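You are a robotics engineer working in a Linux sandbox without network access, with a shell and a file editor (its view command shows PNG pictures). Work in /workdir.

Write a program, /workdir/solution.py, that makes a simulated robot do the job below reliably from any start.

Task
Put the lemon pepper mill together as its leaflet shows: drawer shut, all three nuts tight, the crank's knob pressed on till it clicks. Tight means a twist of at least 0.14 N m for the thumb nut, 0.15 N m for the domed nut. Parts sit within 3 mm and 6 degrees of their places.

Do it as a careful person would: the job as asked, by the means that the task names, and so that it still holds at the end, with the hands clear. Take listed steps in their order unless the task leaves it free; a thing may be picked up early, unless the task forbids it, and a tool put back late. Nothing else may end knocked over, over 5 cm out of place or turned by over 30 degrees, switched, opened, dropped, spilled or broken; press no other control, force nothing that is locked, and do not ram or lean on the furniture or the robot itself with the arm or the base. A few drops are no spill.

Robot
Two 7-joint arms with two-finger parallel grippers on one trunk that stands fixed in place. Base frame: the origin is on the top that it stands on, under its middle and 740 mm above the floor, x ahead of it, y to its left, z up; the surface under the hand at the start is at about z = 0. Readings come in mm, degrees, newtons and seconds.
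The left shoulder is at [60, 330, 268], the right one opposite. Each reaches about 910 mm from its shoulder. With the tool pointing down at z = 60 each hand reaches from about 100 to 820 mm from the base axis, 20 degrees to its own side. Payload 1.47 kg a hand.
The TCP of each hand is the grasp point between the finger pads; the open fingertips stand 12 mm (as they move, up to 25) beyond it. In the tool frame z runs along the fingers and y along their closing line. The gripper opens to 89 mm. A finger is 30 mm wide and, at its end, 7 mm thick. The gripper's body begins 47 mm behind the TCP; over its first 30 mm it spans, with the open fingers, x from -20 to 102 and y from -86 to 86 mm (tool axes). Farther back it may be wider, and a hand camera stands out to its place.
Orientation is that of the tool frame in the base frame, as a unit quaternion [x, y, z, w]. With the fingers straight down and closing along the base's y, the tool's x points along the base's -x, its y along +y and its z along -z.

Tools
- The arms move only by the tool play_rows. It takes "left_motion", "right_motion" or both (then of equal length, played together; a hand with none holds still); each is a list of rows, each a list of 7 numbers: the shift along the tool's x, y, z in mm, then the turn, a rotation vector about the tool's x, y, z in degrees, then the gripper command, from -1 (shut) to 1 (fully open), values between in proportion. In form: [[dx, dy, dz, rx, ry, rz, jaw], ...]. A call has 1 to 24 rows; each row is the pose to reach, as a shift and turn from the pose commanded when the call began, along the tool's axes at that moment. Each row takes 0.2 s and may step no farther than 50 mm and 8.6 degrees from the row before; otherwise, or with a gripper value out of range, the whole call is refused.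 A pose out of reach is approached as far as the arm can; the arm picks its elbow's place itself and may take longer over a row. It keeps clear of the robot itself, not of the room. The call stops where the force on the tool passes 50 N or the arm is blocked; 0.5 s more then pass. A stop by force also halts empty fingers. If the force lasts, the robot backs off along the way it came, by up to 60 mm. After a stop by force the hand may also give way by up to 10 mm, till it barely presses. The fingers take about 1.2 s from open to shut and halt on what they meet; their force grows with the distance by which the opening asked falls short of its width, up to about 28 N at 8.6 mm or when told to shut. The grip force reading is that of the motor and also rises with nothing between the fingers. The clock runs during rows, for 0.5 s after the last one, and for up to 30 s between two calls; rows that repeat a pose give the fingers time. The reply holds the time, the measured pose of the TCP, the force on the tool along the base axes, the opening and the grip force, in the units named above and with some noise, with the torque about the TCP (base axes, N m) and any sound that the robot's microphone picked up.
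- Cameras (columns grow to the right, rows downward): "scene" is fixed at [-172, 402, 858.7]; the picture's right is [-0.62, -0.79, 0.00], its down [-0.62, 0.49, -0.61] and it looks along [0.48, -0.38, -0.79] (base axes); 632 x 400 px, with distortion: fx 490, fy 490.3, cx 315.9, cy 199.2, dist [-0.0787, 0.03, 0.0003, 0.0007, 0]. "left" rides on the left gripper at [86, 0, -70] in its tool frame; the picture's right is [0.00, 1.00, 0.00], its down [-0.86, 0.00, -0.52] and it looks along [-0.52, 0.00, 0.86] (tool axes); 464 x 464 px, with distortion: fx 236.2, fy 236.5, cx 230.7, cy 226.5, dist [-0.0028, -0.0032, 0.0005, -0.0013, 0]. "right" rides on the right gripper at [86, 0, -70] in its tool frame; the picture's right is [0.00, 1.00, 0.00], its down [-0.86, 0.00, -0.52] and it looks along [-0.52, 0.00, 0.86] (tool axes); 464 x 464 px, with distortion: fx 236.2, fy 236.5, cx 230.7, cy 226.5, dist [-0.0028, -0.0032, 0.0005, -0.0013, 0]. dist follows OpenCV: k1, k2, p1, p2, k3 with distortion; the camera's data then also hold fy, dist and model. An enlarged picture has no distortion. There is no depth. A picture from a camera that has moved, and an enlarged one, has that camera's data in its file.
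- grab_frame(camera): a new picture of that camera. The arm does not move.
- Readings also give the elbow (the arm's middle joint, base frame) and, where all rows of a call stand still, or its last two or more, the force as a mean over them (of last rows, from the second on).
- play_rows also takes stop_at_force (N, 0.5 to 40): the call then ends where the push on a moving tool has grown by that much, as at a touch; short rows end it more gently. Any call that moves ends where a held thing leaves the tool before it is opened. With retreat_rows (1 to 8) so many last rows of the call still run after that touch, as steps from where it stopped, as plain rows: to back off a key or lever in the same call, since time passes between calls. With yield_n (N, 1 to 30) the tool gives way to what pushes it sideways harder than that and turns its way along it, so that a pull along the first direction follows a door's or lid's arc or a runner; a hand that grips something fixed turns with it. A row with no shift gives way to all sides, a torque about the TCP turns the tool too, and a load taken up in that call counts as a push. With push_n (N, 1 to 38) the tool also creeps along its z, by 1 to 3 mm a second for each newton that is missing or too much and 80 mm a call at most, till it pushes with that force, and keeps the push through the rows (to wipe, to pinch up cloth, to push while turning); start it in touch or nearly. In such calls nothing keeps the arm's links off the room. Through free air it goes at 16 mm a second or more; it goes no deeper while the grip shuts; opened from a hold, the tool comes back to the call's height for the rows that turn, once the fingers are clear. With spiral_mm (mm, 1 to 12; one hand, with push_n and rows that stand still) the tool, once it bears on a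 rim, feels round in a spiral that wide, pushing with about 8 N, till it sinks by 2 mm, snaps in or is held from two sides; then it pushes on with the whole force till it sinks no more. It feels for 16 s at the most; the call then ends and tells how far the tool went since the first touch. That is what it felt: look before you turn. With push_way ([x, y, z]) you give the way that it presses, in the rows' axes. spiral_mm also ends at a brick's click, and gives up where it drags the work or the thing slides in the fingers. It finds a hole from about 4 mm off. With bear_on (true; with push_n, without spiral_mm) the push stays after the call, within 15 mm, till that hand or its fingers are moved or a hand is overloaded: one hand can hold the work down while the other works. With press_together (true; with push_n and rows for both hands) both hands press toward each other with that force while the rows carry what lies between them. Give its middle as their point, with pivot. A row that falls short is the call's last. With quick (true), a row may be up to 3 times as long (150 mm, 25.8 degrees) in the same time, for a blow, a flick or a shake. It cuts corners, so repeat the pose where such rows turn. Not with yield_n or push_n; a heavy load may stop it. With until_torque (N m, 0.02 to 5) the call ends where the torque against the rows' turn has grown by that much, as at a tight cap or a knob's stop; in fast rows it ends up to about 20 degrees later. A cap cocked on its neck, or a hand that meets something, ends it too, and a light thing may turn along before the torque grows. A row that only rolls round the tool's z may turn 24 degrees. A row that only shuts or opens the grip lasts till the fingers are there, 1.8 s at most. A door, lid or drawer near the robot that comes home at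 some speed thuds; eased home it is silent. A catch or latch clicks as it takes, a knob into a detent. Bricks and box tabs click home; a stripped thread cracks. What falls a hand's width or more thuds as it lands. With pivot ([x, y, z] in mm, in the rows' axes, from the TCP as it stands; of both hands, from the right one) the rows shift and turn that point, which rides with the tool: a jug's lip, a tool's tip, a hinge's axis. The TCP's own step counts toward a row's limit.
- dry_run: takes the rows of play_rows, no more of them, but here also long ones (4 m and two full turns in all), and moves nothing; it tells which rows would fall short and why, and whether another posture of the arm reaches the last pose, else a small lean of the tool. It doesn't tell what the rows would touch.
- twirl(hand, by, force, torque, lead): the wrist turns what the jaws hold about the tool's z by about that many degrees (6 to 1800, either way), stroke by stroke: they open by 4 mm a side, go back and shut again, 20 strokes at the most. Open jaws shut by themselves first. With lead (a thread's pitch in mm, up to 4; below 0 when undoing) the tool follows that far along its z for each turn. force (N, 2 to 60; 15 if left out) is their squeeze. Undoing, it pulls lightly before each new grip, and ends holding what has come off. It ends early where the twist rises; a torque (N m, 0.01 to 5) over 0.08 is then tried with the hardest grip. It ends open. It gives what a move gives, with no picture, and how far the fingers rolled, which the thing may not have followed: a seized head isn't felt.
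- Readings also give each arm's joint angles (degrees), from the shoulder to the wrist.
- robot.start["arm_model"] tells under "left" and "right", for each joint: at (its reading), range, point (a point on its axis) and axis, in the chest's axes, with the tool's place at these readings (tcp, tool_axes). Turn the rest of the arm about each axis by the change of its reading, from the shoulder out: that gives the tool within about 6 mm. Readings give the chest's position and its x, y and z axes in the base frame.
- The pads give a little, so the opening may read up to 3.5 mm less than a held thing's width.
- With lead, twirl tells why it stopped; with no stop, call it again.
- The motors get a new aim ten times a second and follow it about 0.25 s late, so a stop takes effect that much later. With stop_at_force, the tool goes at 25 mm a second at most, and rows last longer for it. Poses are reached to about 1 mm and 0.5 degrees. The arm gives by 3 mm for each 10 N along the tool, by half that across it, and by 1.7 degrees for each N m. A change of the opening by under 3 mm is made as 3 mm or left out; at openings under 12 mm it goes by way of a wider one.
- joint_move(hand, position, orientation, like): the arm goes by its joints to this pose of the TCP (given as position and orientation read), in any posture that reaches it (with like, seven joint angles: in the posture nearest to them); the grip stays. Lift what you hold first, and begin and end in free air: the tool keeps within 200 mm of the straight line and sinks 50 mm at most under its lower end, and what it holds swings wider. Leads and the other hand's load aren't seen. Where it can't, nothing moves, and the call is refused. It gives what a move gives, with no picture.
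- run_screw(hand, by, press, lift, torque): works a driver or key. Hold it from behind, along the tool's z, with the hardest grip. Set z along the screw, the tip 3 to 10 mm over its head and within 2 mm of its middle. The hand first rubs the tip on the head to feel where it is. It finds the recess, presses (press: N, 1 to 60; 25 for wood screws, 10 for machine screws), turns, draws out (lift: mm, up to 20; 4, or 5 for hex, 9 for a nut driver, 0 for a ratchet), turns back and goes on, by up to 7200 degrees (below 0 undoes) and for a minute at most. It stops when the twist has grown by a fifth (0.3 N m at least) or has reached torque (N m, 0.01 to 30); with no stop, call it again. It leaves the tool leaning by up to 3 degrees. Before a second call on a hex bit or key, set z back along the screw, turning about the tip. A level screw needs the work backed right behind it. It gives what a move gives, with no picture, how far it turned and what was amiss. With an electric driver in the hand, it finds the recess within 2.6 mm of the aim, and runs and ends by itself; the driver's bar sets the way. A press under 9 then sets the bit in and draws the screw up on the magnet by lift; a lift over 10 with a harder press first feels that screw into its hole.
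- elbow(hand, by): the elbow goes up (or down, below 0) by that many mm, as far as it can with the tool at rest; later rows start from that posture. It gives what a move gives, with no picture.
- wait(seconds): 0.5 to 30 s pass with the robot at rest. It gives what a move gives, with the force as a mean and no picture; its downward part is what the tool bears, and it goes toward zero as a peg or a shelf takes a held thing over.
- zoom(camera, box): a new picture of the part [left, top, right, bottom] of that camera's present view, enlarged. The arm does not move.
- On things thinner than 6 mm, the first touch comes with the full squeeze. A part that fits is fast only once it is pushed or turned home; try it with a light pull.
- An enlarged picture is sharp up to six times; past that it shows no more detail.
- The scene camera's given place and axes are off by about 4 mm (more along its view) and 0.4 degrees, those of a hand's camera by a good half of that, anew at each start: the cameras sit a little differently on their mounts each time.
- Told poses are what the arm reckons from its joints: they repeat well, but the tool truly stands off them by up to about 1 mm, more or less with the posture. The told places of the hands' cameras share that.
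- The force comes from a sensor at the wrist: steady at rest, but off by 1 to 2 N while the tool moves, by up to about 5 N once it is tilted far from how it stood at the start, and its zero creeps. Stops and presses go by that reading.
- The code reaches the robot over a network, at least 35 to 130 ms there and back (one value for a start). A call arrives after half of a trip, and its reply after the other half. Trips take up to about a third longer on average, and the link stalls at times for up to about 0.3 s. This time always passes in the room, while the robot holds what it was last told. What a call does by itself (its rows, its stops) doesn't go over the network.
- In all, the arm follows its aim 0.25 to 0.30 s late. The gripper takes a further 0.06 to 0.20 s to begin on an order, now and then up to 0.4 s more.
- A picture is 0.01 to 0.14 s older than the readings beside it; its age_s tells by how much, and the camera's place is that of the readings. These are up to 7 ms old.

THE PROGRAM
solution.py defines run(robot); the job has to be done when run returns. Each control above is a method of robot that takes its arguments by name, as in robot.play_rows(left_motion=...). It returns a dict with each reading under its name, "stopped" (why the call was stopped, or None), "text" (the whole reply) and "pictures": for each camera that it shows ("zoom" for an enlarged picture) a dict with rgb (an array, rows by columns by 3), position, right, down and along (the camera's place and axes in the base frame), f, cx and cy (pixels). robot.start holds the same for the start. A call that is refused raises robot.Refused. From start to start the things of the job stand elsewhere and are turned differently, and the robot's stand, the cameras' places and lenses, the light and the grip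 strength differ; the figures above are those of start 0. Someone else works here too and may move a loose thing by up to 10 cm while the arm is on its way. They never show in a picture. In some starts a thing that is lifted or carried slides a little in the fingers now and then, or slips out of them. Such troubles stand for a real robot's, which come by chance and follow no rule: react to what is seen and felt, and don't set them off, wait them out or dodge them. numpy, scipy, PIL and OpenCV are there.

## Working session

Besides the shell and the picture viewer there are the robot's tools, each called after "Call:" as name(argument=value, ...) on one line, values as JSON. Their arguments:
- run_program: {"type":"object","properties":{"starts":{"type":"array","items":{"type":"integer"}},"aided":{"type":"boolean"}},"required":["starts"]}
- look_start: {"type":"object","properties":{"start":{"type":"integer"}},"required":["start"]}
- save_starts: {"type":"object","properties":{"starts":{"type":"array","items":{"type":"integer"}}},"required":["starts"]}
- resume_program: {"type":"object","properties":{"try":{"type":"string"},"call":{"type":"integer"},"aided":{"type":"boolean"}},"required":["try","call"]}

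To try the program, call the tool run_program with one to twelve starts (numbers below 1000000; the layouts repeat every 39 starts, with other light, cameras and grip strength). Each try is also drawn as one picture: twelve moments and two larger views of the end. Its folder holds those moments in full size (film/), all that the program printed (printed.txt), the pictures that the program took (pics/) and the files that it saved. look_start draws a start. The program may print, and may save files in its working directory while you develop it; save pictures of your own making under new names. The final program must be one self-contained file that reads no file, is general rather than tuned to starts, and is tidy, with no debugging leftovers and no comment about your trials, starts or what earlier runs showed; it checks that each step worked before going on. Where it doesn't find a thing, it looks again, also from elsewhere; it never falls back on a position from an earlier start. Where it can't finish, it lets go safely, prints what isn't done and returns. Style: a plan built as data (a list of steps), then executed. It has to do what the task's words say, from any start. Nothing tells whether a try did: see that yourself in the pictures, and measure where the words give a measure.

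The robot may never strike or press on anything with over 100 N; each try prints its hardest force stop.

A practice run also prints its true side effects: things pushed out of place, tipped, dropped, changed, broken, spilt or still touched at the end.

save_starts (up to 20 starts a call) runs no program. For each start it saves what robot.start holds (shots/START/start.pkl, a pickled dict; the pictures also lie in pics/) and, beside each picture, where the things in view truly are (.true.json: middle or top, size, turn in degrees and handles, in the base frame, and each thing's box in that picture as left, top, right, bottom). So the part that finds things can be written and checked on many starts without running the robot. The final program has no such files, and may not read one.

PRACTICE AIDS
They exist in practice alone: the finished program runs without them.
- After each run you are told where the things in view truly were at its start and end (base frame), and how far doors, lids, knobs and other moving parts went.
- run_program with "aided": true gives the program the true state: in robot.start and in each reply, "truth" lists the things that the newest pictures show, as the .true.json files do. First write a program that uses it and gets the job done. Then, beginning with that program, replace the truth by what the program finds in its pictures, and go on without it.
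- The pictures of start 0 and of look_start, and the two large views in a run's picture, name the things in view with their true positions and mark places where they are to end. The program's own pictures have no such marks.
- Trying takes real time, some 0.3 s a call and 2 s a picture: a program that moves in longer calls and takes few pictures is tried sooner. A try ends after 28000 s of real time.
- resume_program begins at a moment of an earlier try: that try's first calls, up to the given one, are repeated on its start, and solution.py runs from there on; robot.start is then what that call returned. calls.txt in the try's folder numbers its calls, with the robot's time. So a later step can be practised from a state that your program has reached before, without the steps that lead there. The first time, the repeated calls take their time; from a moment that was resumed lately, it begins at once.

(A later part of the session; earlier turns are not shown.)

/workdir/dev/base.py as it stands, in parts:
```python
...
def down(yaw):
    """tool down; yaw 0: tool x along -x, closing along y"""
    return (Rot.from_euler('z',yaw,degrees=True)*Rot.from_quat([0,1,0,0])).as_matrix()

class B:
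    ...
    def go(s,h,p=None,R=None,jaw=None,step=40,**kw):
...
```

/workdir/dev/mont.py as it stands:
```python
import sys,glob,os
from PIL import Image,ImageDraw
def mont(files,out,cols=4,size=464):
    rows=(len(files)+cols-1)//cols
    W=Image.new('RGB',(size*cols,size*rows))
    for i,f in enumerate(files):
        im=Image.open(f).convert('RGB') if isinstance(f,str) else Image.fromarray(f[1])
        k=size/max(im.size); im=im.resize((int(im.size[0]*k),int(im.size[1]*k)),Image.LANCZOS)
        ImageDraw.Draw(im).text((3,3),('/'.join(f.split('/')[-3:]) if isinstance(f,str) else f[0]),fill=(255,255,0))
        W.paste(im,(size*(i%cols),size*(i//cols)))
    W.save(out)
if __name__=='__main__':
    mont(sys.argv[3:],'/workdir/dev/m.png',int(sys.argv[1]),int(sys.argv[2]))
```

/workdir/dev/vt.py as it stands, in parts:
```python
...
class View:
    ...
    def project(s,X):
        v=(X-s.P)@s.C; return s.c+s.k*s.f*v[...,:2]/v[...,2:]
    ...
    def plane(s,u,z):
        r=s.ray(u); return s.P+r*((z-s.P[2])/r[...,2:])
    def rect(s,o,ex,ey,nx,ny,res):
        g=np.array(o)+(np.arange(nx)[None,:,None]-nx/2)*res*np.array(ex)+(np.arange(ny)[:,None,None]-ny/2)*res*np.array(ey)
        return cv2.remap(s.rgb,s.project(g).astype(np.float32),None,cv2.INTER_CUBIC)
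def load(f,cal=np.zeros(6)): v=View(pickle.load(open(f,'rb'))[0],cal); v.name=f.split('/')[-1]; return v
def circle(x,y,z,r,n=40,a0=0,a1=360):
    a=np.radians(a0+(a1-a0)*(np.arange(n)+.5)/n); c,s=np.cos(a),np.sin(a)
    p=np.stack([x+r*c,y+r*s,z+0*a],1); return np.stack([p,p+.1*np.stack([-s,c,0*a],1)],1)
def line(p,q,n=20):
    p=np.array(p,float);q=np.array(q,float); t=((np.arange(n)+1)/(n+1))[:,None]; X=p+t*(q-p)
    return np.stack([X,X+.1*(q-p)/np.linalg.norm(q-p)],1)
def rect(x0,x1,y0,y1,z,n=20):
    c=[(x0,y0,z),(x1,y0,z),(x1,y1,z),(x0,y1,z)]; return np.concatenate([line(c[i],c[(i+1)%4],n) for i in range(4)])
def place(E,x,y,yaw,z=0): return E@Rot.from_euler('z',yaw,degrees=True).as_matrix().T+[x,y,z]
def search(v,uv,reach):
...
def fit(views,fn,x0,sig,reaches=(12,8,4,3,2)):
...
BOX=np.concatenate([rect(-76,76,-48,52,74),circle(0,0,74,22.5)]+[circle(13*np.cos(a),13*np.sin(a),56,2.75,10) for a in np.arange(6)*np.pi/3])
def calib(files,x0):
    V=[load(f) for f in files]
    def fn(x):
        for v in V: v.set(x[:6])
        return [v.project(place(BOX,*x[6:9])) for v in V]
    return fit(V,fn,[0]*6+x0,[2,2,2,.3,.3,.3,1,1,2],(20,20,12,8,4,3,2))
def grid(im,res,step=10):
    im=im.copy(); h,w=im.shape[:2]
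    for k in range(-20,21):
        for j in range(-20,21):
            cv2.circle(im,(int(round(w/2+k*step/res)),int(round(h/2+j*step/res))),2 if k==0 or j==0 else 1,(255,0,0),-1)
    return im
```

Call:
run_program(starts=[26], aided=true)

```text
start 26: the program ran to its end; ended at 161 s after 114 calls; force stops 0; side effects: none; picture: runs/006_start26/film.png
truly, at the start (base frame, mm): mill box middle [342.0, 36.0, 44.0], turned -89.0 degrees; mill drawer middle [183.0, 202.0, 20.0], turned -41.0 degrees; ring burr middle [318.0, 194.0, 14.0], turned 21.0 degrees; burr shaft middle [123.0, 68.0, 46.0], turned -64.0 degrees; copper hopper middle [444.0, 238.0, 18.0], turned 74.0 degrees; setting collar middle [449.0, -252.0, 7.0], turned 145.0 degrees; crank middle [193.0, -35.0, 12.0], turned 14.0 degrees; thumb nut middle [272.0, -81.0, 8.0], turned 157.0 degrees; thumb nut middle [197.0, 46.0, 8.0], turned -138.0 degrees; domed nut middle [453.0, 78.0, 10.0], turned 43.0 degrees; crank knob middle [447.0, 14.0, 17.0], turned 135.0 degrees; leaflet middle [609.0, 50.0, 133.0], turned -90.0 degrees; juice glass middle [350.0, -360.0, 31.0], turned -90.0 degrees
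truly, at the end (base frame, mm): mill box middle [342.0, 36.0, 44.0], turned -89.0 degrees; mill drawer middle [183.0, 202.0, 20.0], turned -41.0 degrees; ring burr middle [318.0, 194.0, 14.0], turned 21.0 degrees; copper hopper middle [444.0, 238.0, 18.0], turned 74.0 degrees; setting collar middle [449.0, -252.0, 7.0], turned 145.0 degrees; crank middle [193.0, -35.0, 12.0], turned 14.0 degrees; thumb nut middle [272.0, -81.0, 8.0], turned 157.0 degrees; thumb nut middle [197.0, 46.0, 8.0], turned -138.0 degrees; domed nut middle [453.0, 78.0, 10.0], turned 43.0 degrees; crank knob middle [447.0, 14.0, 17.0], turned 135.0 degrees; juice glass middle [350.0, -360.0, 31.0], turned -90.0 degrees; spouted juice bowl middle [388.0, -475.0, 20.0], turned -90.0 degrees; large cone middle [260.0, -410.0, 28.0], turned -90.0 degrees; leaflet middle [609.0, 50.0, 133.0], turned -90.0 degrees; juicer base middle [331.0, -625.0, 54.0], turned -90.0 degrees; leaflet middle [609.0, -625.0, 133.0], turned -90.0 degrees
 0.0
right_grip_force: 22.8
right_joint angles: [34.8, -2.0, -4.2, 160.8, -0.4, 21.2, -149.2]
right_elbow: [97.1, -309.2, 562.8]
right joints allow a turn about the tool's z of: [320.0, -20.0]
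chest position: [-0.1, 0.2, 268.0]
chest axes: [[1.0, 0.0, 0.0], [0.0, 1.0, 0.0], [0.0, 0.0, 1.0]]
stopped in row 10 (right hand): the force on the tool changed by as much as was asked; the commanded pose now lies on the row's line, as far along as the tool got
TIP -1 0.0 [329.9, -169.9, 24.5] [0.0, -0.1, 0.3] 22.7
MOUNT [ 85.1   -1.05 -70.3 ] [0.4 0.8 0.2] [-0.11  0.   -0.34] [44.9, -0.9, 12.7, 131.6, 0.2, 49.3, -122.2]
MOUNT [ 85.3    0.76 -70.34] [ 0.  -0.2  0.7] [-0.    0.16 -0.16] [45.6, 11.4, 10.7, 116.4, -2.8, 52.7, -31.9]
MOUNT [ 86.32   0.39 -70.55] [0.7 0.1 0.2] [-0.11  0.23 -0.11] [38.0, 9.9, 10.1, 118.4, -1.9, 51.9, 49.2]
MOUNT [ 85.5   1.  -71.1] [ 0.6 -1.1 -0.5] [ 0.16  0.   -0.  ] [55.4, 53.6, 1.9, 53.9, -1.8, 72.5, -32.9]
MOUNT [ 85.28  -0.59 -71.04] [ 0.82 -0.8  -0.3 ] [-0.16  0.03 -0.2 ] [27.0, 61.8, 58.3, 60.9, -49.8, 79.9, -173.7]
MOUNT [ 84.08  -0.16 -70.36] [ 0.3 -0.2  0.3] [ 0.11 -0.23  0.  ] [15.8, 47.0, 64.5, 95.6, -45.3, 67.6, -88.1]
MOUNT [ 85.6    1.38 -71.1 ] [ 0.1 -0.4 -0.5] [-0.16 -0.   -0.08] [26.3, 39.7, 48.7, 93.0, -32.5, 62.5, -6.0]
MOUNT [ 86.9    0.54 -70.2 ] [0.4 0.4 0.8] [ 0.11  0.   -0.  ] [36.1, 32.8, 32.9, 94.8, -20.2, 58.5, 75.6]
MOUNT [ 86.26   0.64 -70.27] [0.3 1.  0.8] [ 0.11  0.11 -0.  ] [25.2, -4.8, 43.3, 139.2, 4.8, 44.6, 65.0]
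MOUNT [ 84.9    1.26 -70.76] [ 0.1  0.5 -0.2] [ 0.08  0.24 -0.16] [36.2, -3.0, 34.3, 138.2, 2.2, 44.4, -20.9]
MOUNT [ 84.76  -0.21 -70.47] [-0.3  0.   0.5] [ 0.    0.11 -0.34] [46.9, -5.5, 24.5, 140.9, 3.0, 44.2, -110.5]
MOUNT [ 85.24  -0.86 -70.84] [ 1.22 -0.6  -0.2 ] [-0.16  0.03 -0.11] [-10.3, 50.1, 72.8, 100.9, -51.4, 69.8, -172.7]
MOUNT [ 85.4    1.06 -70.58] [0.4 0.1 0.4] [-0.08 -0.08 -0.16] [8.5, 34.6, 46.5, 98.6, -28.5, 59.3, -25.0]
MOUNT [ 85.4    0.88 -71.1 ] [ 0.3 -0.8 -0.5] [-0.16 -0.   -0.08] [-1.4, 24.6, 48.1, 112.1, -22.6, 53.1, -31.8]
MOUNT [ 85.57  -0.72 -70.86] [-0.08  0.2   0.  ] [ 0.07 -0.09  0.05] [-25.8, 51.2, 82.1, 112.4, -55.1, 70.4, -172.6]
MOUNT [ 85.53  -0.89 -71.06] [-5.48 18.7  66.7 ] [-0.12 -0.23 -0.52] [-42.8, 117.7, 136.5, 127.8, -87.7, 142.6, -175.6]
MOUNT [ 85.61   0.77 -70.99] [-5.2 18.3 67. ] [-0.32  0.32 -0.49] [-58.4, 93.6, 119.0, 127.1, -74.2, 115.4, -18.2]
dict_keys(['stopped', 'text', '5.99 times; it has an f, cx and cy of its own', 'truth', 'pictures'])
```

```bash
cd /workdir; D=$(ls -d runs/*|tail -1); grep -E "TIP|MOUNT|STOP|stopp|^open|^w|^side|dict_keys" $D/printed.txt | cut -c1-200; cd dev; cat > meas3.py <<E
from vt import *
out=[]
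X=np.array([420,-120,230.])
for n in ('open','w30','w0','side'):
    v=load('../$D/g_'+n+'.pkl'); d=X-v.P; e=np.array([d[1],-d[0],0]);e/=np.linalg.norm(e)
    out.append((n,grid(cv2.convertScaleAbs(v.rect(X+[0,0,60],e,[0,0,-1],900,900,.28),alpha=1.5),.28)))
mont(out,'m.png',2,800)
E
python3 meas3.py
```

```text
open 88.8 [420.0, -120.4, 229.8] [0.845, 0.534, 0.0, 0.0]
w30 30.0 [420.0, -120.4, 229.8] [0.845, 0.534, 0.0, 0.0]
w0 0.0 [420.0, -120.4, 229.8] [0.845, 0.534, 0.0, 0.0]
side 30.0 [419.8, -120.1, 229.5] [0.219, 0.976, 0.0, 0.0]
STOP t: 33.1
stopped in row 20 (right hand): the force on the tool changed by as much as was asked; the commanded pose now lies on the row's line, as far along as the tool got
TIP 1 88.8 [330.5, -170.3, 12.6] [0.1, 0.1, 0.6] 0.4
STOP t: 39.8
stopped in row 13 (right hand): the force on the tool changed by as much as was asked; the commanded pose now lies on the row's line, as far along as the tool got
TIP 0.3 58.1 [330.1, -169.7, 21.6] [0.3, 0.1, 0.5] 0.1
STOP t: 46.6
stopped in row 11 (right hand): the force on the tool changed by as much as was asked; the commanded pose now lies on the row's line, as far along as the tool got
TIP 0 44.9 [329.8, -170.1, 23.7] [-0.1, 0.0, 0.4] 0.1
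STOP t: 53.1
stopped in row 10 (right hand): the force on the tool changed by as much as was asked; the commanded pose now lies on the row's line, as far along as the tool got
TIP -0.5 22.1 [330.0, -170.1, 25.7] [0.0, 0.0, 0.6] 0.0
STOP t: 59.6
stopped in row 10 (right hand): the force on the tool changed by as much as was asked; the commanded pose now lies on the row's line, as far along as the tool got
TIP -1 0.0 [329.9, -169.9, 24.5] [0.0, -0.1, 0.3] 22.7
MOUNT [ 85.1   -1.05 -70.3 ] [0.4 0.8 0.2] [-0.11  0.   -0.34] [44.9, -0.9, 12.7, 131.6, 0.2, 49.3, -122.2]
MOUNT [ 85.3    0.76 -70.34] [ 0.  -0.2  0.7] [-0.    0.16 -0.16] [45.6, 11.4, 10.7, 116.4, -2.8, 52.7, -31.9]
MOUNT [ 86.32   0.39 -70.55] [0.7 0.1 0.2] [-0.11  0.23 -0.11] [38.0, 9.9, 10.1, 118.4, -1.9, 51.9, 49.2]
MOUNT [ 85.5   1.  -71.1] [ 0.6 -1.1 -0.5] [ 0.16  0.   -0.  ] [55.4, 53.6, 1.9, 53.9, -1.8, 72.5, -32.9]
MOUNT [ 85.28  -0.59 -71.04] [ 0.82 -0.8  -0.3 ] [-0.16  0.03 -0.2 ] [27.0, 61.8, 58.3, 60.9, -49.8, 79.9, -173.7]
MOUNT [ 84.08  -0.16 -70.36] [ 0.3 -0.2  0.3] [ 0.11 -0.23  0.  ] [15.8, 47.0, 64.5, 95.6, -45.3, 67.6, -88.1]
MOUNT [ 85.6    1.38 -71.1 ] [ 0.1 -0.4 -0.5] [-0.16 -0.   -0.08] [26.3, 39.7, 48.7, 93.0, -32.5, 62.5, -6.0]
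MOUNT [ 86.9    0.54 -70.2 ] [0.4 0.4 0.8] [ 0.11  0.   -0.  ] [36.1, 32.8, 32.9, 94.8, -20.2, 58.5, 75.6]
MOUNT [ 86.26   0.64 -70.27] [0.3 1.  0.8] [ 0.11  0.11 -0.  ] [25.2, -4.8, 43.3, 139.2, 4.8, 44.6, 65.0]
MOUNT [ 84.9    1.26 -70.76] [ 0.1  0.5 -0.2] [ 0.08  0.24 -0.16] [36.2, -3.0, 34.3, 138.2, 2.2, 44.4, -20.9]
MOUNT [ 84.76  -0.21 -70.47] [-0.3  0.   0.5] [ 0.    0.11 -0.34] [46.9, -5.5, 24.5, 140.9, 3.0, 44.2, -110.5]
MOUNT [ 85.24  -0.86 -70.84] [ 1.22 -0.6  -0.2 ] [-0.16  0.03 -0.11] [-10.3, 50.1, 72.8, 100.9, -51.4, 69.8, -172.7]
MOUNT [ 85.4    1.06 -70.58] [0.4 0.1 0.4] [-0.08 -0.08 -0.16] [8.5, 34.6, 46.5, 98.6, -28.5, 59.3, -25.0]
MOUNT [ 85.4    0.88 -71.1 ] [ 0.3 -0.8 -0.5] [-0.16 -0.   -0.08] [-1.4, 24.6, 48.1, 112.1, -22.6, 53.1, -31.8]
MOUNT [ 85.57  -0.72 -70.86] [-0.08  0.2   0.  ] [ 0.07 -0.09  0.05] [-25.8, 51.2, 82.1, 112.4, -55.1, 70.4, -172.6]
MOUNT [ 85.53  -0.89 -71.06] [-5.48 18.7  66.7 ] [-0.12 -0.23 -0.52] [-42.8, 117.7, 136.5, 127.8, -87.7, 142.6, -175.6]
MOUNT [ 85.61   0.77 -70.99] [-5.2 18.3 67. ] [-0.32  0.32 -0.49] [-58.4, 93.6, 119.0, 127.1, -74.2, 115.4, -18.2]
dict_keys(['stopped', 'text', '5.99 times; it has an f, cx and cy of its own', 'truth', 'pictures'])
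```

View /workdir/dev/m.png

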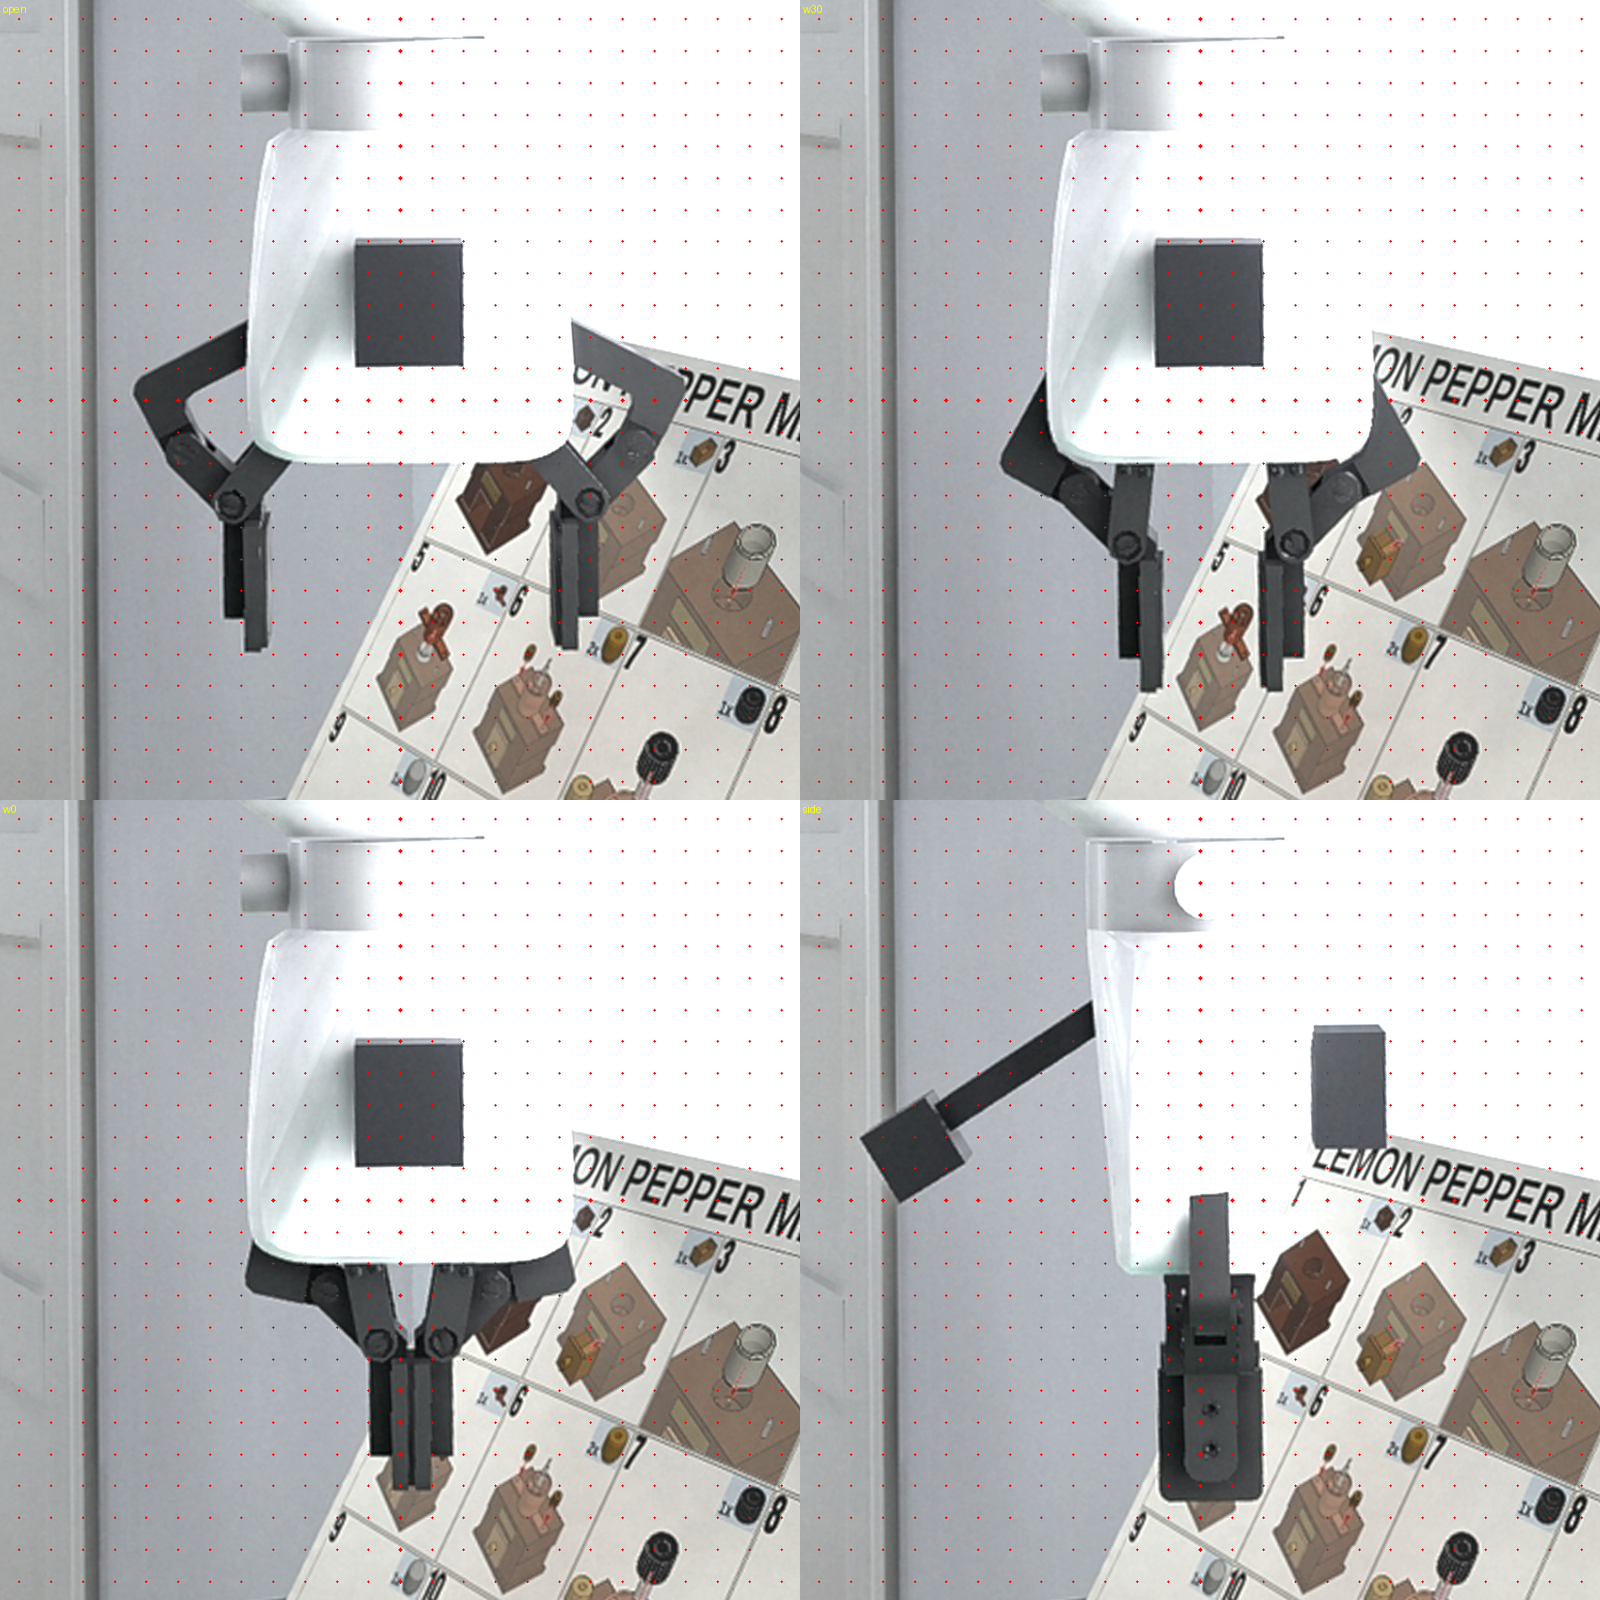

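```bash
cd /workdir/dev; cat > meas4.py <<'E'
from vt import *
import re
D='../runs/006_start26/'
M=[np.array(re.search(r'\[(.*?)\]',l).group(1).split(),float) for l in open(D+'printed.txt') if l.startswith('MOUNT')]
names=['millbox_0','millbox_90','millbox_180','copperhopper_90','copperhopper_-70','ringburr_0','ringburr_90','ringburr_180','thumbnut_180','thumbnut_90','thumbnut_0','domednut_-70','domednut_90','crankknob_90','crankknob_-70','settingcollar_-70','settingcollar_90']
M=dict(zip(names,M))
CM=np.array([[0,1,0],[-.856,0,-.517],[-.517,0,.856]]).T
x=calib(sorted(glob.glob(D+'millbox*.pkl')),[342,36,-89]);print(x); cal=x[:6]
def G(n): return [load(f,cal) for f in sorted(glob.glob(D+n+'*_o.pkl'))]
def each(V,E,x,truth):
    for v in V:
        y=fit([v],lambda y:[v.project(place(E,*y))],x,[2,2,.5],(6,3,2))
        d=v.C0@CM.T@(M[v.name[:-6]]-[85.6,0,-70]); print('   ',v.name,'err',y[:2]-truth,'d',d,'err-d',y[:2]-truth-d[:2])
each(G('millbox'),BOX,x[6:9],[342,36])
V=G('ring'); f=lambda x:np.concatenate([circle(0,0,28,x[2]),circle(0,0,27,x[3])]); x=fit(V,lambda x:[v.project(place(f(x),*x[:2],0)) for v in V],[318,194,18,22],[3]*4,(20,12,8,4,3));print('ring',x); each(V,f(x),[*x[:2],0],[318,194])
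out=[]
def side(v,xy,z,res,st):
    d=np.array([*xy,0])-v.P; e=np.array([-d[1],d[0],0]);e/=np.linalg.norm(e)
    out.append((v.name+str((np.array([*xy,z])-v.P).round())+f' z{z} st{st}',grid(v.rect([*xy,z],e,[0,0,-1],900,900,res),res,st)))
V=G('thumb'); f=lambda x:np.concatenate([circle(0,0,16,x[2]),circle(0,0,16,x[3])]); c=V[0].plane([232,232],8)[:2].round(); x=fit(V,lambda x:[v.project(place(f(x),*x[:2],0)) for v in V],[197,46,3.3,10],[3]*4,(20,12,8,4,3));print('nut',x); each(V,f(x),[*x[:2],0],[197,46])
side(V[0],x[:2],10,.07,2)
V=G('sett'); f=lambda x:np.concatenate([circle(0,0,14,x[2]),circle(0,0,14,x[3])]); x=fit(V,lambda x:[v.project(place(f(x),*x[:2],0)) for v in V],[449,-252,6.5,14],[3]*4,(20,12,8,4,3));print('collar',x)
V=G('copper')
def f(x):
    R,Ri,r,ri,hh,L,w,t,hr,hx=x[3:]
    return np.concatenate([circle(0,0,36,R),circle(0,0,36,Ri),circle(0,0,hh,r),circle(0,0,hh,ri)]+[e for s in(-1,1) for e in(line([s*L,-8,t],[s*L,8,t],6),line([s*40,w,t],[s*70,w,t]),line([s*40,-w,t],[s*70,-w,t]),circle(s*hx,0,t,hr,12))])
for v in V:
    x=fit([v],lambda x:[v.project(place(f(x),*x[:3]))],[445,238,74,29.5,26.5,11,6.5,36,73,11,3,4,62],[3]*12+[.001],(8,8,4,3,2));print('hopper',x)
R=Rot.from_euler('z',x[2],degrees=True).as_matrix()
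out.append(('hop',grid(cv2.convertScaleAbs(V[0].rect([*x[:2],36],R[:,0],-R[:,1],900,900,.17),alpha=2),.17)))
out.append(('hop',grid(cv2.convertScaleAbs(V[1].rect([*x[:2],20],R[:,0],[0,0,-1],900,900,.17),alpha=2),.17)))
side(V[0],x[:2],20,.15,10)
side(G('domed')[0],[454,78],10,.07,2);side(G('crankknob')[0],[448,14],20,.07,2)
mont(out,'m.png',3,620)
E
python3 meas4.py | grep -v ^inl
```

```text
[  1.238  -0.909   0.846  -0.056  -0.252  -0.132 342.624  35.885 -88.637]
    millbox_0_o.pkl err [ 0.772 -0.073] d [ 0.497 -1.051  0.301] err-d [0.276 0.978]
    millbox_180_o.pkl err [ 0.686 -0.136] d [ 0.722 -0.39   0.547] err-d [-0.036  0.254]
    millbox_90_o.pkl err [ 0.566 -0.037] d [ 0.76 -0.3   0.34] err-d [-0.194  0.263]
ring [319.953 194.313  17.918  22.007]
    ringburr_0_o.pkl err [2.009 0.42 ] d [ 1.521 -0.16   0.356] err-d [0.488 0.58 ]
    ringburr_180_o.pkl err [1.436 0.133] d [ 1.301 -0.537  0.199] err-d [0.135 0.67 ]
    ringburr_90_o.pkl err [1.965 0.216] d [ 1.383 -0.     1.097] err-d [0.582 0.216]
nut [198.676  45.724   3.328  10.054]
    thumbnut_0_o.pkl err [1.733 0.258] d [ 0.838 -0.213  0.472] err-d [0.895 0.472]
    thumbnut_180_o.pkl err [ 1.183 -0.24 ] d [ 0.662 -0.638  0.269] err-d [0.521 0.399]
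    thumbnut_90_o.pkl err [ 1.723 -0.318] d [ 1.257 -0.701  0.764] err-d [0.466 0.382]
collar [ 450.053 -252.333    6.522   14.058]
hopper [444.72  237.848  74.38   29.511  26.334  11.096   6.399  36.035  72.783  11.135   3.837   3.783  62.   ]
hopper [444.751 237.477  74.335  29.615  26.355  11.135   6.389  36.047  72.87   11.031   3.978   3.809  62.   ]
```

View /workdir/dev/m.png

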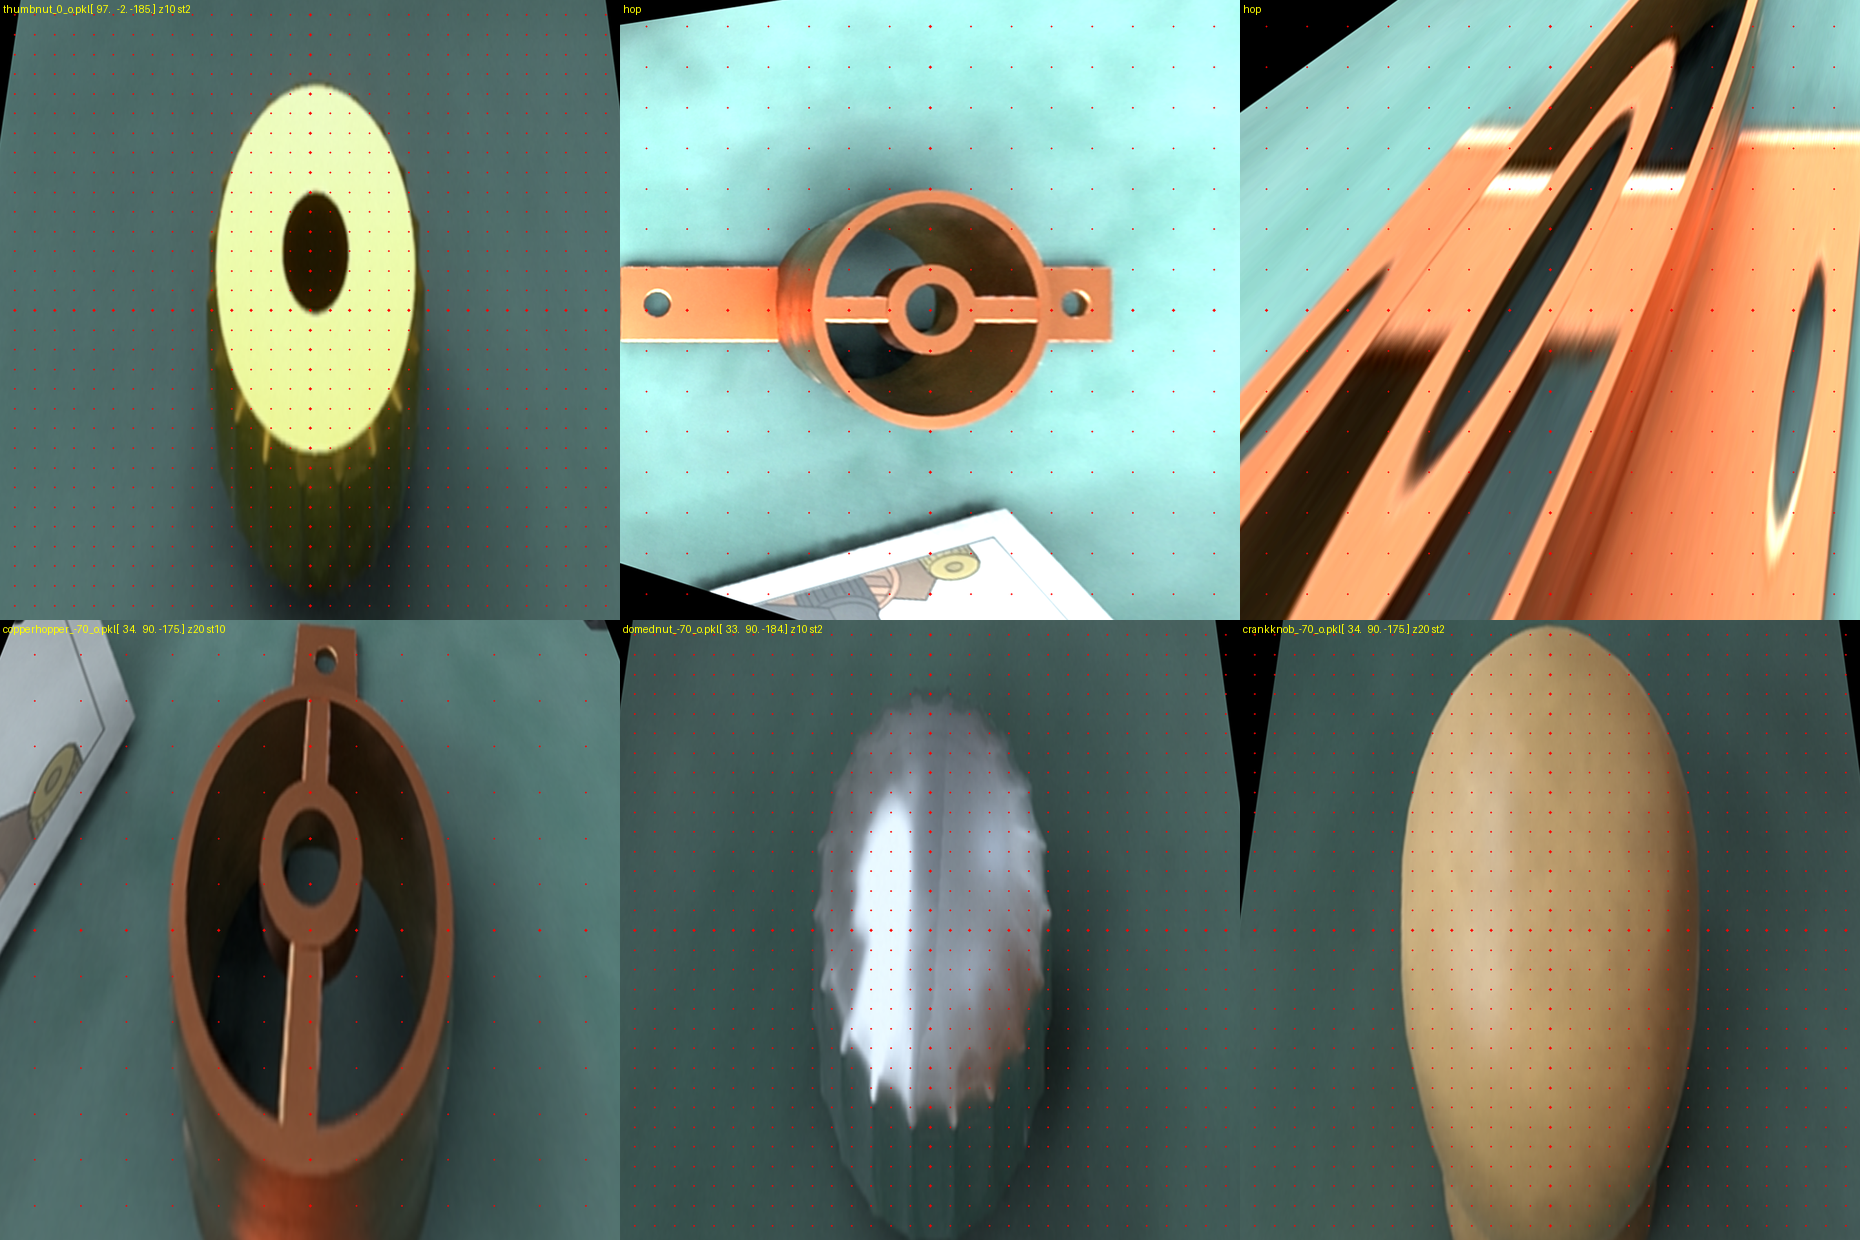

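```bash
cd /workdir; cat dev/base.py > solution.py; cat >> solution.py <<'E'
def run(robot):
    b=B(robot)
    b.go('right',[300,-400,380])
    h='left'
    def pr(tag,r): print(tag,r['t'],np.round(r[h+'_position']-b.p[h],2),Rot.from_matrix(b.R[h].T@Rot.from_quat(r[h+'_orientation']).as_matrix()).as_rotvec(degrees=True).round(2),r[h+'_joint angles'],r[h+'_force'],r[h+'_torque'])
    def jm(p,y,like):
        r=robot.joint_move(hand=h,position=list(p),orientation=list(Rot.from_matrix(down(y)).as_quat()),like=like); b.p[h]=np.array(p,float); b.R[h]=down(y); pr('JM',r); print([l for l in r['text'].split('\n') if not l.startswith(('left_','right_','chest'))])
    jm([380,330,380],180,[0,-20,0,120,0,80,0])
    for p in([300,200,250],[330,100,200]):
        pr('mv',b.go(h,p))
        for i in range(3): pr('w',robot.wait(seconds=.5))
        for d in([.2,0,0],[.2,0,0],[-.3,0,0],[0,.3,0],[0,-.3,0],[0,0,.3],[0,0,-.3]): pr(str(d),b.go(h,b.p[h]+d))
    def dry(p,R):
        d=b.R[h].T@(np.array(p)-b.p[h]); rv=Rot.from_matrix(b.R[h].T@R).as_rotvec(degrees=True)
        d0=b.R[h].T@(np.array([p[0],p[1],200])-b.p[h])
        return robot.dry_run(left_motion=[[*d0,*rv,-.2],[*d,*rv,-.2]])['text'].replace('left hand','')
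    for rad in(240,220,200,180,160,140,120,105):
        print('R',rad,dry([60+rad,330,28],down(180)))
    for p in ([0,0],[60,0],[100,0],[130,0],[0,100],[30,120],[0,70]): print('POLE',p,dry([*p,28],down(180)))
    for rad in(700,715,725,740): print('FAR',rad,dry([60+rad*.5,330-rad*.866,28],down(180)))
    jm([300,330,250],180,[0,-20,0,120,0,80,0])
    try:
        jm([260,330,150],170,[0,0,0,140,170,-40,170])
        for rad in(240,220,200,180,160,140,120,105):
            print('R',rad,dry([60+rad,330,28],down(170)))
    except Exception as e: print(e)
E
```

```text
(no output)
```

Call:
run_program(starts=[26], aided=true)

```text
start 26: the program ran to its end; ended at 32 s after 53 calls; force stops 0; side effects: none; picture: runs/007_start26/film.png
truly, at the start (base frame, mm): mill box middle [342.0, 36.0, 44.0], turned -89.0 degrees; mill drawer middle [183.0, 202.0, 20.0], turned -41.0 degrees; ring burr middle [318.0, 194.0, 14.0], turned 21.0 degrees; burr shaft middle [123.0, 68.0, 46.0], turned -64.0 degrees; copper hopper middle [444.0, 238.0, 18.0], turned 74.0 degrees; setting collar middle [449.0, -252.0, 7.0], turned 145.0 degrees; crank middle [193.0, -35.0, 12.0], turned 14.0 degrees; thumb nut middle [272.0, -81.0, 8.0], turned 157.0 degrees; thumb nut middle [197.0, 46.0, 8.0], turned -138.0 degrees; domed nut middle [453.0, 78.0, 10.0], turned 43.0 degrees; crank knob middle [447.0, 14.0, 17.0], turned 135.0 degrees; leaflet middle [609.0, 50.0, 133.0], turned -90.0 degrees; juice glass middle [350.0, -360.0, 31.0], turned -90.0 degrees
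truly, at the end (base frame, mm): mill box middle [342.0, 36.0, 44.0], turned -89.0 degrees; mill drawer middle [183.0, 202.0, 20.0], turned -41.0 degrees; ring burr middle [318.0, 194.0, 14.0], turned 21.0 degrees; burr shaft middle [123.0, 68.0, 46.0], turned -64.0 degrees; copper hopper middle [444.0, 238.0, 18.0], turned 74.0 degrees; setting collar middle [449.0, -252.0, 7.0], turned 145.0 degrees; crank middle [193.0, -35.0, 12.0], turned 14.0 degrees; thumb nut middle [272.0, -81.0, 8.0], turned 157.0 degrees; thumb nut middle [197.0, 46.0, 8.0], turned -138.0 degrees; domed nut middle [453.0, 78.0, 10.0], turned 43.0 degrees; crank knob middle [447.0, 14.0, 17.0], turned 135.0 degrees; juice glass middle [350.0, -360.0, 31.0], turned -90.0 degrees; large cone middle [260.0, -410.0, 28.0], turned -90.0 degrees; spouted juice bowl middle [388.0, -475.0, 20.0], turned -90.0 degrees; drip coaster middle [240.0, -500.0, 8.0], turned -90.0 degrees; juicer base middle [331.0, -625.0, 54.0], turned -90.0 degrees
eaches the last pose from here)
POLE [60, 0]  would fall short: row 2 (row 2: the arm would meet the robot's body; short by 43.0 mm and 0.0 degrees; no clear posture reaches the last pose from here; it does with the tool turned by [-11.0, 11.0, 0.0] degrees about the base axes)
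POLE [100, 0] every row is in reach
POLE [130, 0] every row is in reach
POLE [0, 100]  would fall short: row 2 (row 2: the arm would meet the robot's body; short by 77.0 mm and 0.0 degrees; no clear posture reaches the last pose from here)
POLE [30, 120] every row is in reach
POLE [0, 70]  would fall short: row 2 (row 2: the arm would meet the robot's body; short by 163.0 mm and 0.0 degrees; no clear posture reaches the last pose from here)
FAR 700 every row is in reach
FAR 715  would fall short: row 1, 2 (row 1: the arm is stretched; short by 16.0 mm and 0.0 degrees; another posture of the arm reaches the last pose)
FAR 725  would fall short: row 1, 2 (row 1: the arm is stretched; short by 27.0 mm and 0.0 degrees; another posture of the arm reaches the last pose)
FAR 740  would fall short: row 1, 2 (row 1: the arm is stretched; short by 42.0 mm and 0.0 degrees; no clear posture reaches the last pose from here; it does with the tool turned by [-21.0, -21.0, 0.0] degrees about the base axes)
JM 30.4 [-0.4  0.8 -0.2] [-0.34  0.23 -0.34] [-20.8, -51.4, 15.2, 152.2, 12.4, 78.4, -13.4] [0.0, 0.1, -0.3] [-0.01, -0.01, 0.0]
['t: 30.4']
JM 31.7 [ 0.1  0.3 -0.4] [ 0.22 -0.13 -0.02] [3.1, -57.5, -3.1, 172.3, -3.1, 65.3, -7.3] [-0.2, 0.1, -0.2] [-0.02, -0.04, 0.01]
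['t: 31.7']
R 240 every row is in reach
R 220 every row is in reach
R 200 every row is in reach
R 180 every row is in reach
R 160  would fall short: row 2 (row 2: joint 2, 4 at its end (1 is at the shoulder); short by 40.0 mm and 0.0 degrees; another posture of the arm reaches the last pose)
R 140  would fall short: row 2 (row 2: joint 2, 4 at its end (1 is at the shoulder); short by 71.0 mm and 0.0 degrees; another posture of the arm reaches the last pose)
R 120  would fall short: row 1, 2 (row 1: the arm would meet the robot's body; short by 7.0 mm and 0.0 degrees; no clear posture reaches the last pose from here; it does with the tool turned by [-9.0, 12.0, 0.0] degrees about the base axes)
R 105  would fall short: row 1, 2 (row 1: the arm would meet the robot's body; short by 24.0 mm and 0.0 degrees; no clear posture reaches the last pose from here; it does with the tool turned by [-17.0, 25.0, 0.0] degrees about the base axes)
```

```bash
cd /workdir; D=$(ls -d runs/*|tail -1); head -40 $D/printed.txt | cut -c1-260
```

```text
JM 6.4 [ 0.4  0.2 -0.3] [ 0.11 -0.23  0.11] [0.2, -29.2, -0.2, 119.2, -0.1, 90.2, 0.0] [0.0, -0.3, 0.3] [0.05, -0.01, 0.01]
['t: 6.4']
mv 8.2 [-0.3  0.6 -0.1] [0.11 0.11 0.11] [8.4, -43.1, 15.9, 148.0, 11.0, 74.2, 17.1] [0.1, -0.2, 0.2] [0.03, 0.0, 0.0]
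w 9.3 [-0.2  0.5 -0.2] [0.   0.   0.11] [8.5, -43.1, 15.8, 148.1, 11.1, 74.1, 17.0] [0.0, -0.1, 0.1] [0.03, -0.01, -0.01]
w 10.3 [-0.2  0.5 -0.2] [0.   0.11 0.11] [8.5, -43.1, 15.8, 148.1, 11.1, 74.1, 17.0] [-0.1, 0.0, 0.2] [0.01, -0.01, 0.0]
w 11.4 [-0.2  0.5 -0.2] [0.   0.   0.11] [8.5, -43.1, 15.8, 148.1, 11.1, 74.1, 17.0] [-0.1, 0.0, 0.2] [0.01, -0.02, 0.0]
[0.2, 0, 0] 12.2 [-0.4  0.5 -0.2] [0.   0.   0.11] [8.5, -43.1, 15.8, 148.1, 11.1, 74.1, 17.0] [-0.1, -0.1, 0.1] [0.02, -0.02, 0.0]
[0.2, 0, 0] 13.0 [-0.6  0.5 -0.2] [0.   0.   0.11] [8.5, -43.1, 15.8, 148.1, 11.1, 74.1, 17.0] [-0.1, 0.0, 0.2] [0.01, -0.02, 0.0]
[-0.3, 0, 0] 13.8 [-0.3  0.5 -0.2] [0.   0.   0.11] [8.5, -43.1, 15.8, 148.1, 11.1, 74.1, 17.0] [-0.1, 0.1, 0.1] [-0.01, -0.02, 0.0]
[0, 0.3, 0] 14.6 [-0.3  0.2 -0.2] [0.   0.   0.11] [8.5, -43.1, 15.8, 148.1, 11.1, 74.1, 17.0] [-0.2, -0.1, 0.1] [0.02, -0.04, 0.0]
[0, -0.3, 0] 15.4 [-0.3  0.5 -0.2] [0.   0.   0.11] [8.5, -43.1, 15.8, 148.1, 11.1, 74.1, 17.0] [-0.1, 0.1, 0.1] [-0.01, -0.02, 0.0]
[0, 0, 0.3] 16.3 [-0.3  0.5 -0.5] [0.   0.   0.11] [8.5, -43.1, 15.8, 148.1, 11.1, 74.1, 17.0] [-0.1, -0.2, 0.0] [0.02, -0.02, 0.0]
[0, 0, -0.3] 17.1 [-0.3  0.5 -0.2] [0.   0.11 0.11] [8.5, -43.1, 15.8, 148.1, 11.1, 74.1, 17.0] [-0.2, -0.2, 0.1] [0.03, -0.03, 0.0]
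mv 18.3 [-0.2 -0.2 -0.7] [ 0.11 -0.23  0.11] [9.0, -23.4, 29.2, 141.8, 12.9, 59.7, 29.5] [0.0, -0.2, 0.1] [0.01, 0.0, 0.0]
w 19.4 [-0.2  0.2 -0.4] [-0.11  0.    0.11] [9.1, -23.7, 29.1, 142.0, 13.1, 59.5, 29.3] [-0.1, -0.1, 0.0] [0.01, -0.02, 0.0]
w 20.4 [-0.2  0.2 -0.4] [-0.11  0.    0.11] [9.1, -23.7, 29.1, 142.0, 13.1, 59.5, 29.3] [-0.1, -0.1, -0.1] [0.01, -0.01, 0.0]
w 21.6 [-0.2  0.2 -0.4] [-0.11  0.    0.11] [9.1, -23.7, 29.1, 142.0, 13.1, 59.5, 29.3] [0.0, 0.0, 0.0] [0.0, 0.0, 0.0]
[0.2, 0, 0] 22.4 [-0.4  0.2 -0.4] [-0.11  0.    0.11] [9.1, -23.7, 29.1, 142.0, 13.1, 59.5, 29.3] [-0.1, -0.2, 0.1] [0.02, -0.02, 0.0]
[0.2, 0, 0] 23.2 [ 0.2 -0.1 -0.4] [-0.11  0.    0.11] [9.0, -23.4, 29.1, 141.9, 13.0, 59.5, 29.3] [-0.3, 0.0, 0.0] [0.0, -0.04, 0.0]
[-0.3, 0, 0] 24.0 [ 0.5 -0.1 -0.4] [-0.11  0.    0.11] [9.0, -23.4, 29.1, 141.9, 13.0, 59.5, 29.3] [-0.1, -0.1, 0.1] [0.01, -0.02, 0.0]
[0, 0.3, 0] 24.8 [-0.5 -0.1 -0.4] [-0.11  0.    0.11] [9.1, -23.7, 29.1, 142.0, 13.1, 59.5, 29.3] [-0.1, -0.1, 0.2] [0.01, -0.01, 0.0]
[0, -0.3, 0] 25.6 [-0.5  0.3 -0.5] [-0.11  0.    0.11] [9.1, -23.7, 29.1, 142.0, 13.1, 59.5, 29.3] [0.0, 0.0, 0.0] [-0.01, -0.01, 0.0]
[0, 0, 0.3] 26.4 [-0.6  0.3  0.1] [-0.11  0.    0.11] [9.1, -23.7, 29.1, 141.9, 13.1, 59.7, 29.3] [0.0, -0.3, -0.3] [0.04, 0.0, 0.0]
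[0, 0, -0.3] 27.3 [-0.6  0.3  0.3] [-0.11  0.    0.11] [9.1, -23.7, 29.1, 141.9, 13.1, 59.7, 29.3] [-0.1, -0.3, -0.3] [0.04, -0.02, 0.0]
R 240 every row is in reach
R 220 every row is in reach
R 200 every row is in reach
R 180 every row is in reach
R 160  would fall short: row 2 (row 2: joint 2, 4 at its end (1 is at the shoulder); short by 40.0 mm and 0.0 degrees; another posture of the arm reaches the last pose)
R 140  would fall short: row 2 (row 2: joint 2, 4 at its end (1 is at the shoulder); short by 71.0 mm and 0.0 degrees; another posture of the arm reaches the last pose)
R 120  would fall short: row 1, 2 (row 1: the arm would meet the robot's body; short by 12.0 mm and 0.0 degrees; no clear posture reaches the last pose from here; it does with the tool turned by [-11.0, 11.0, 0.0] degrees about the base axes)
R 105  would fall short: row 1, 2 (row 1: the arm would meet the robot's body; short by 31.0 mm and 0.0 degrees; no clear posture reaches the last pose from here; it does with the tool turned by [-21.0, 21.0, 0.0] degrees about the base axes)
POLE [0, 0]  would fall short: row 1, 2 (row 1: the arm would meet the robot's body; short by 29.0 mm and 0.0 degrees; no clear posture reaches the last pose from here)
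POLE [60, 0]  would fall short: row 2 (row 2: the arm would meet the robot's body; short by 43.0 mm and 0.0 degrees; no clear posture reaches the last pose from here; it does with the tool turned by [-11.0, 11.0, 0.0] degrees about the base axes)
POLE [100, 0] every row is in reach
POLE [130, 0] every row is in reach
POLE [0, 100]  would fall short: row 2 (row 2: the arm would meet the robot's body; short by 77.0 mm and 0.0 degrees; no clear posture reaches the last pose from here)
POLE [30, 120] every row is in reach
POLE [0, 70]  would fall short: row 2 (row 2: the arm would meet the robot's body; short by 163.0 mm and 0.0 degrees; no clear posture reaches the last pose from here)
FAR 700 every row is in reach
```

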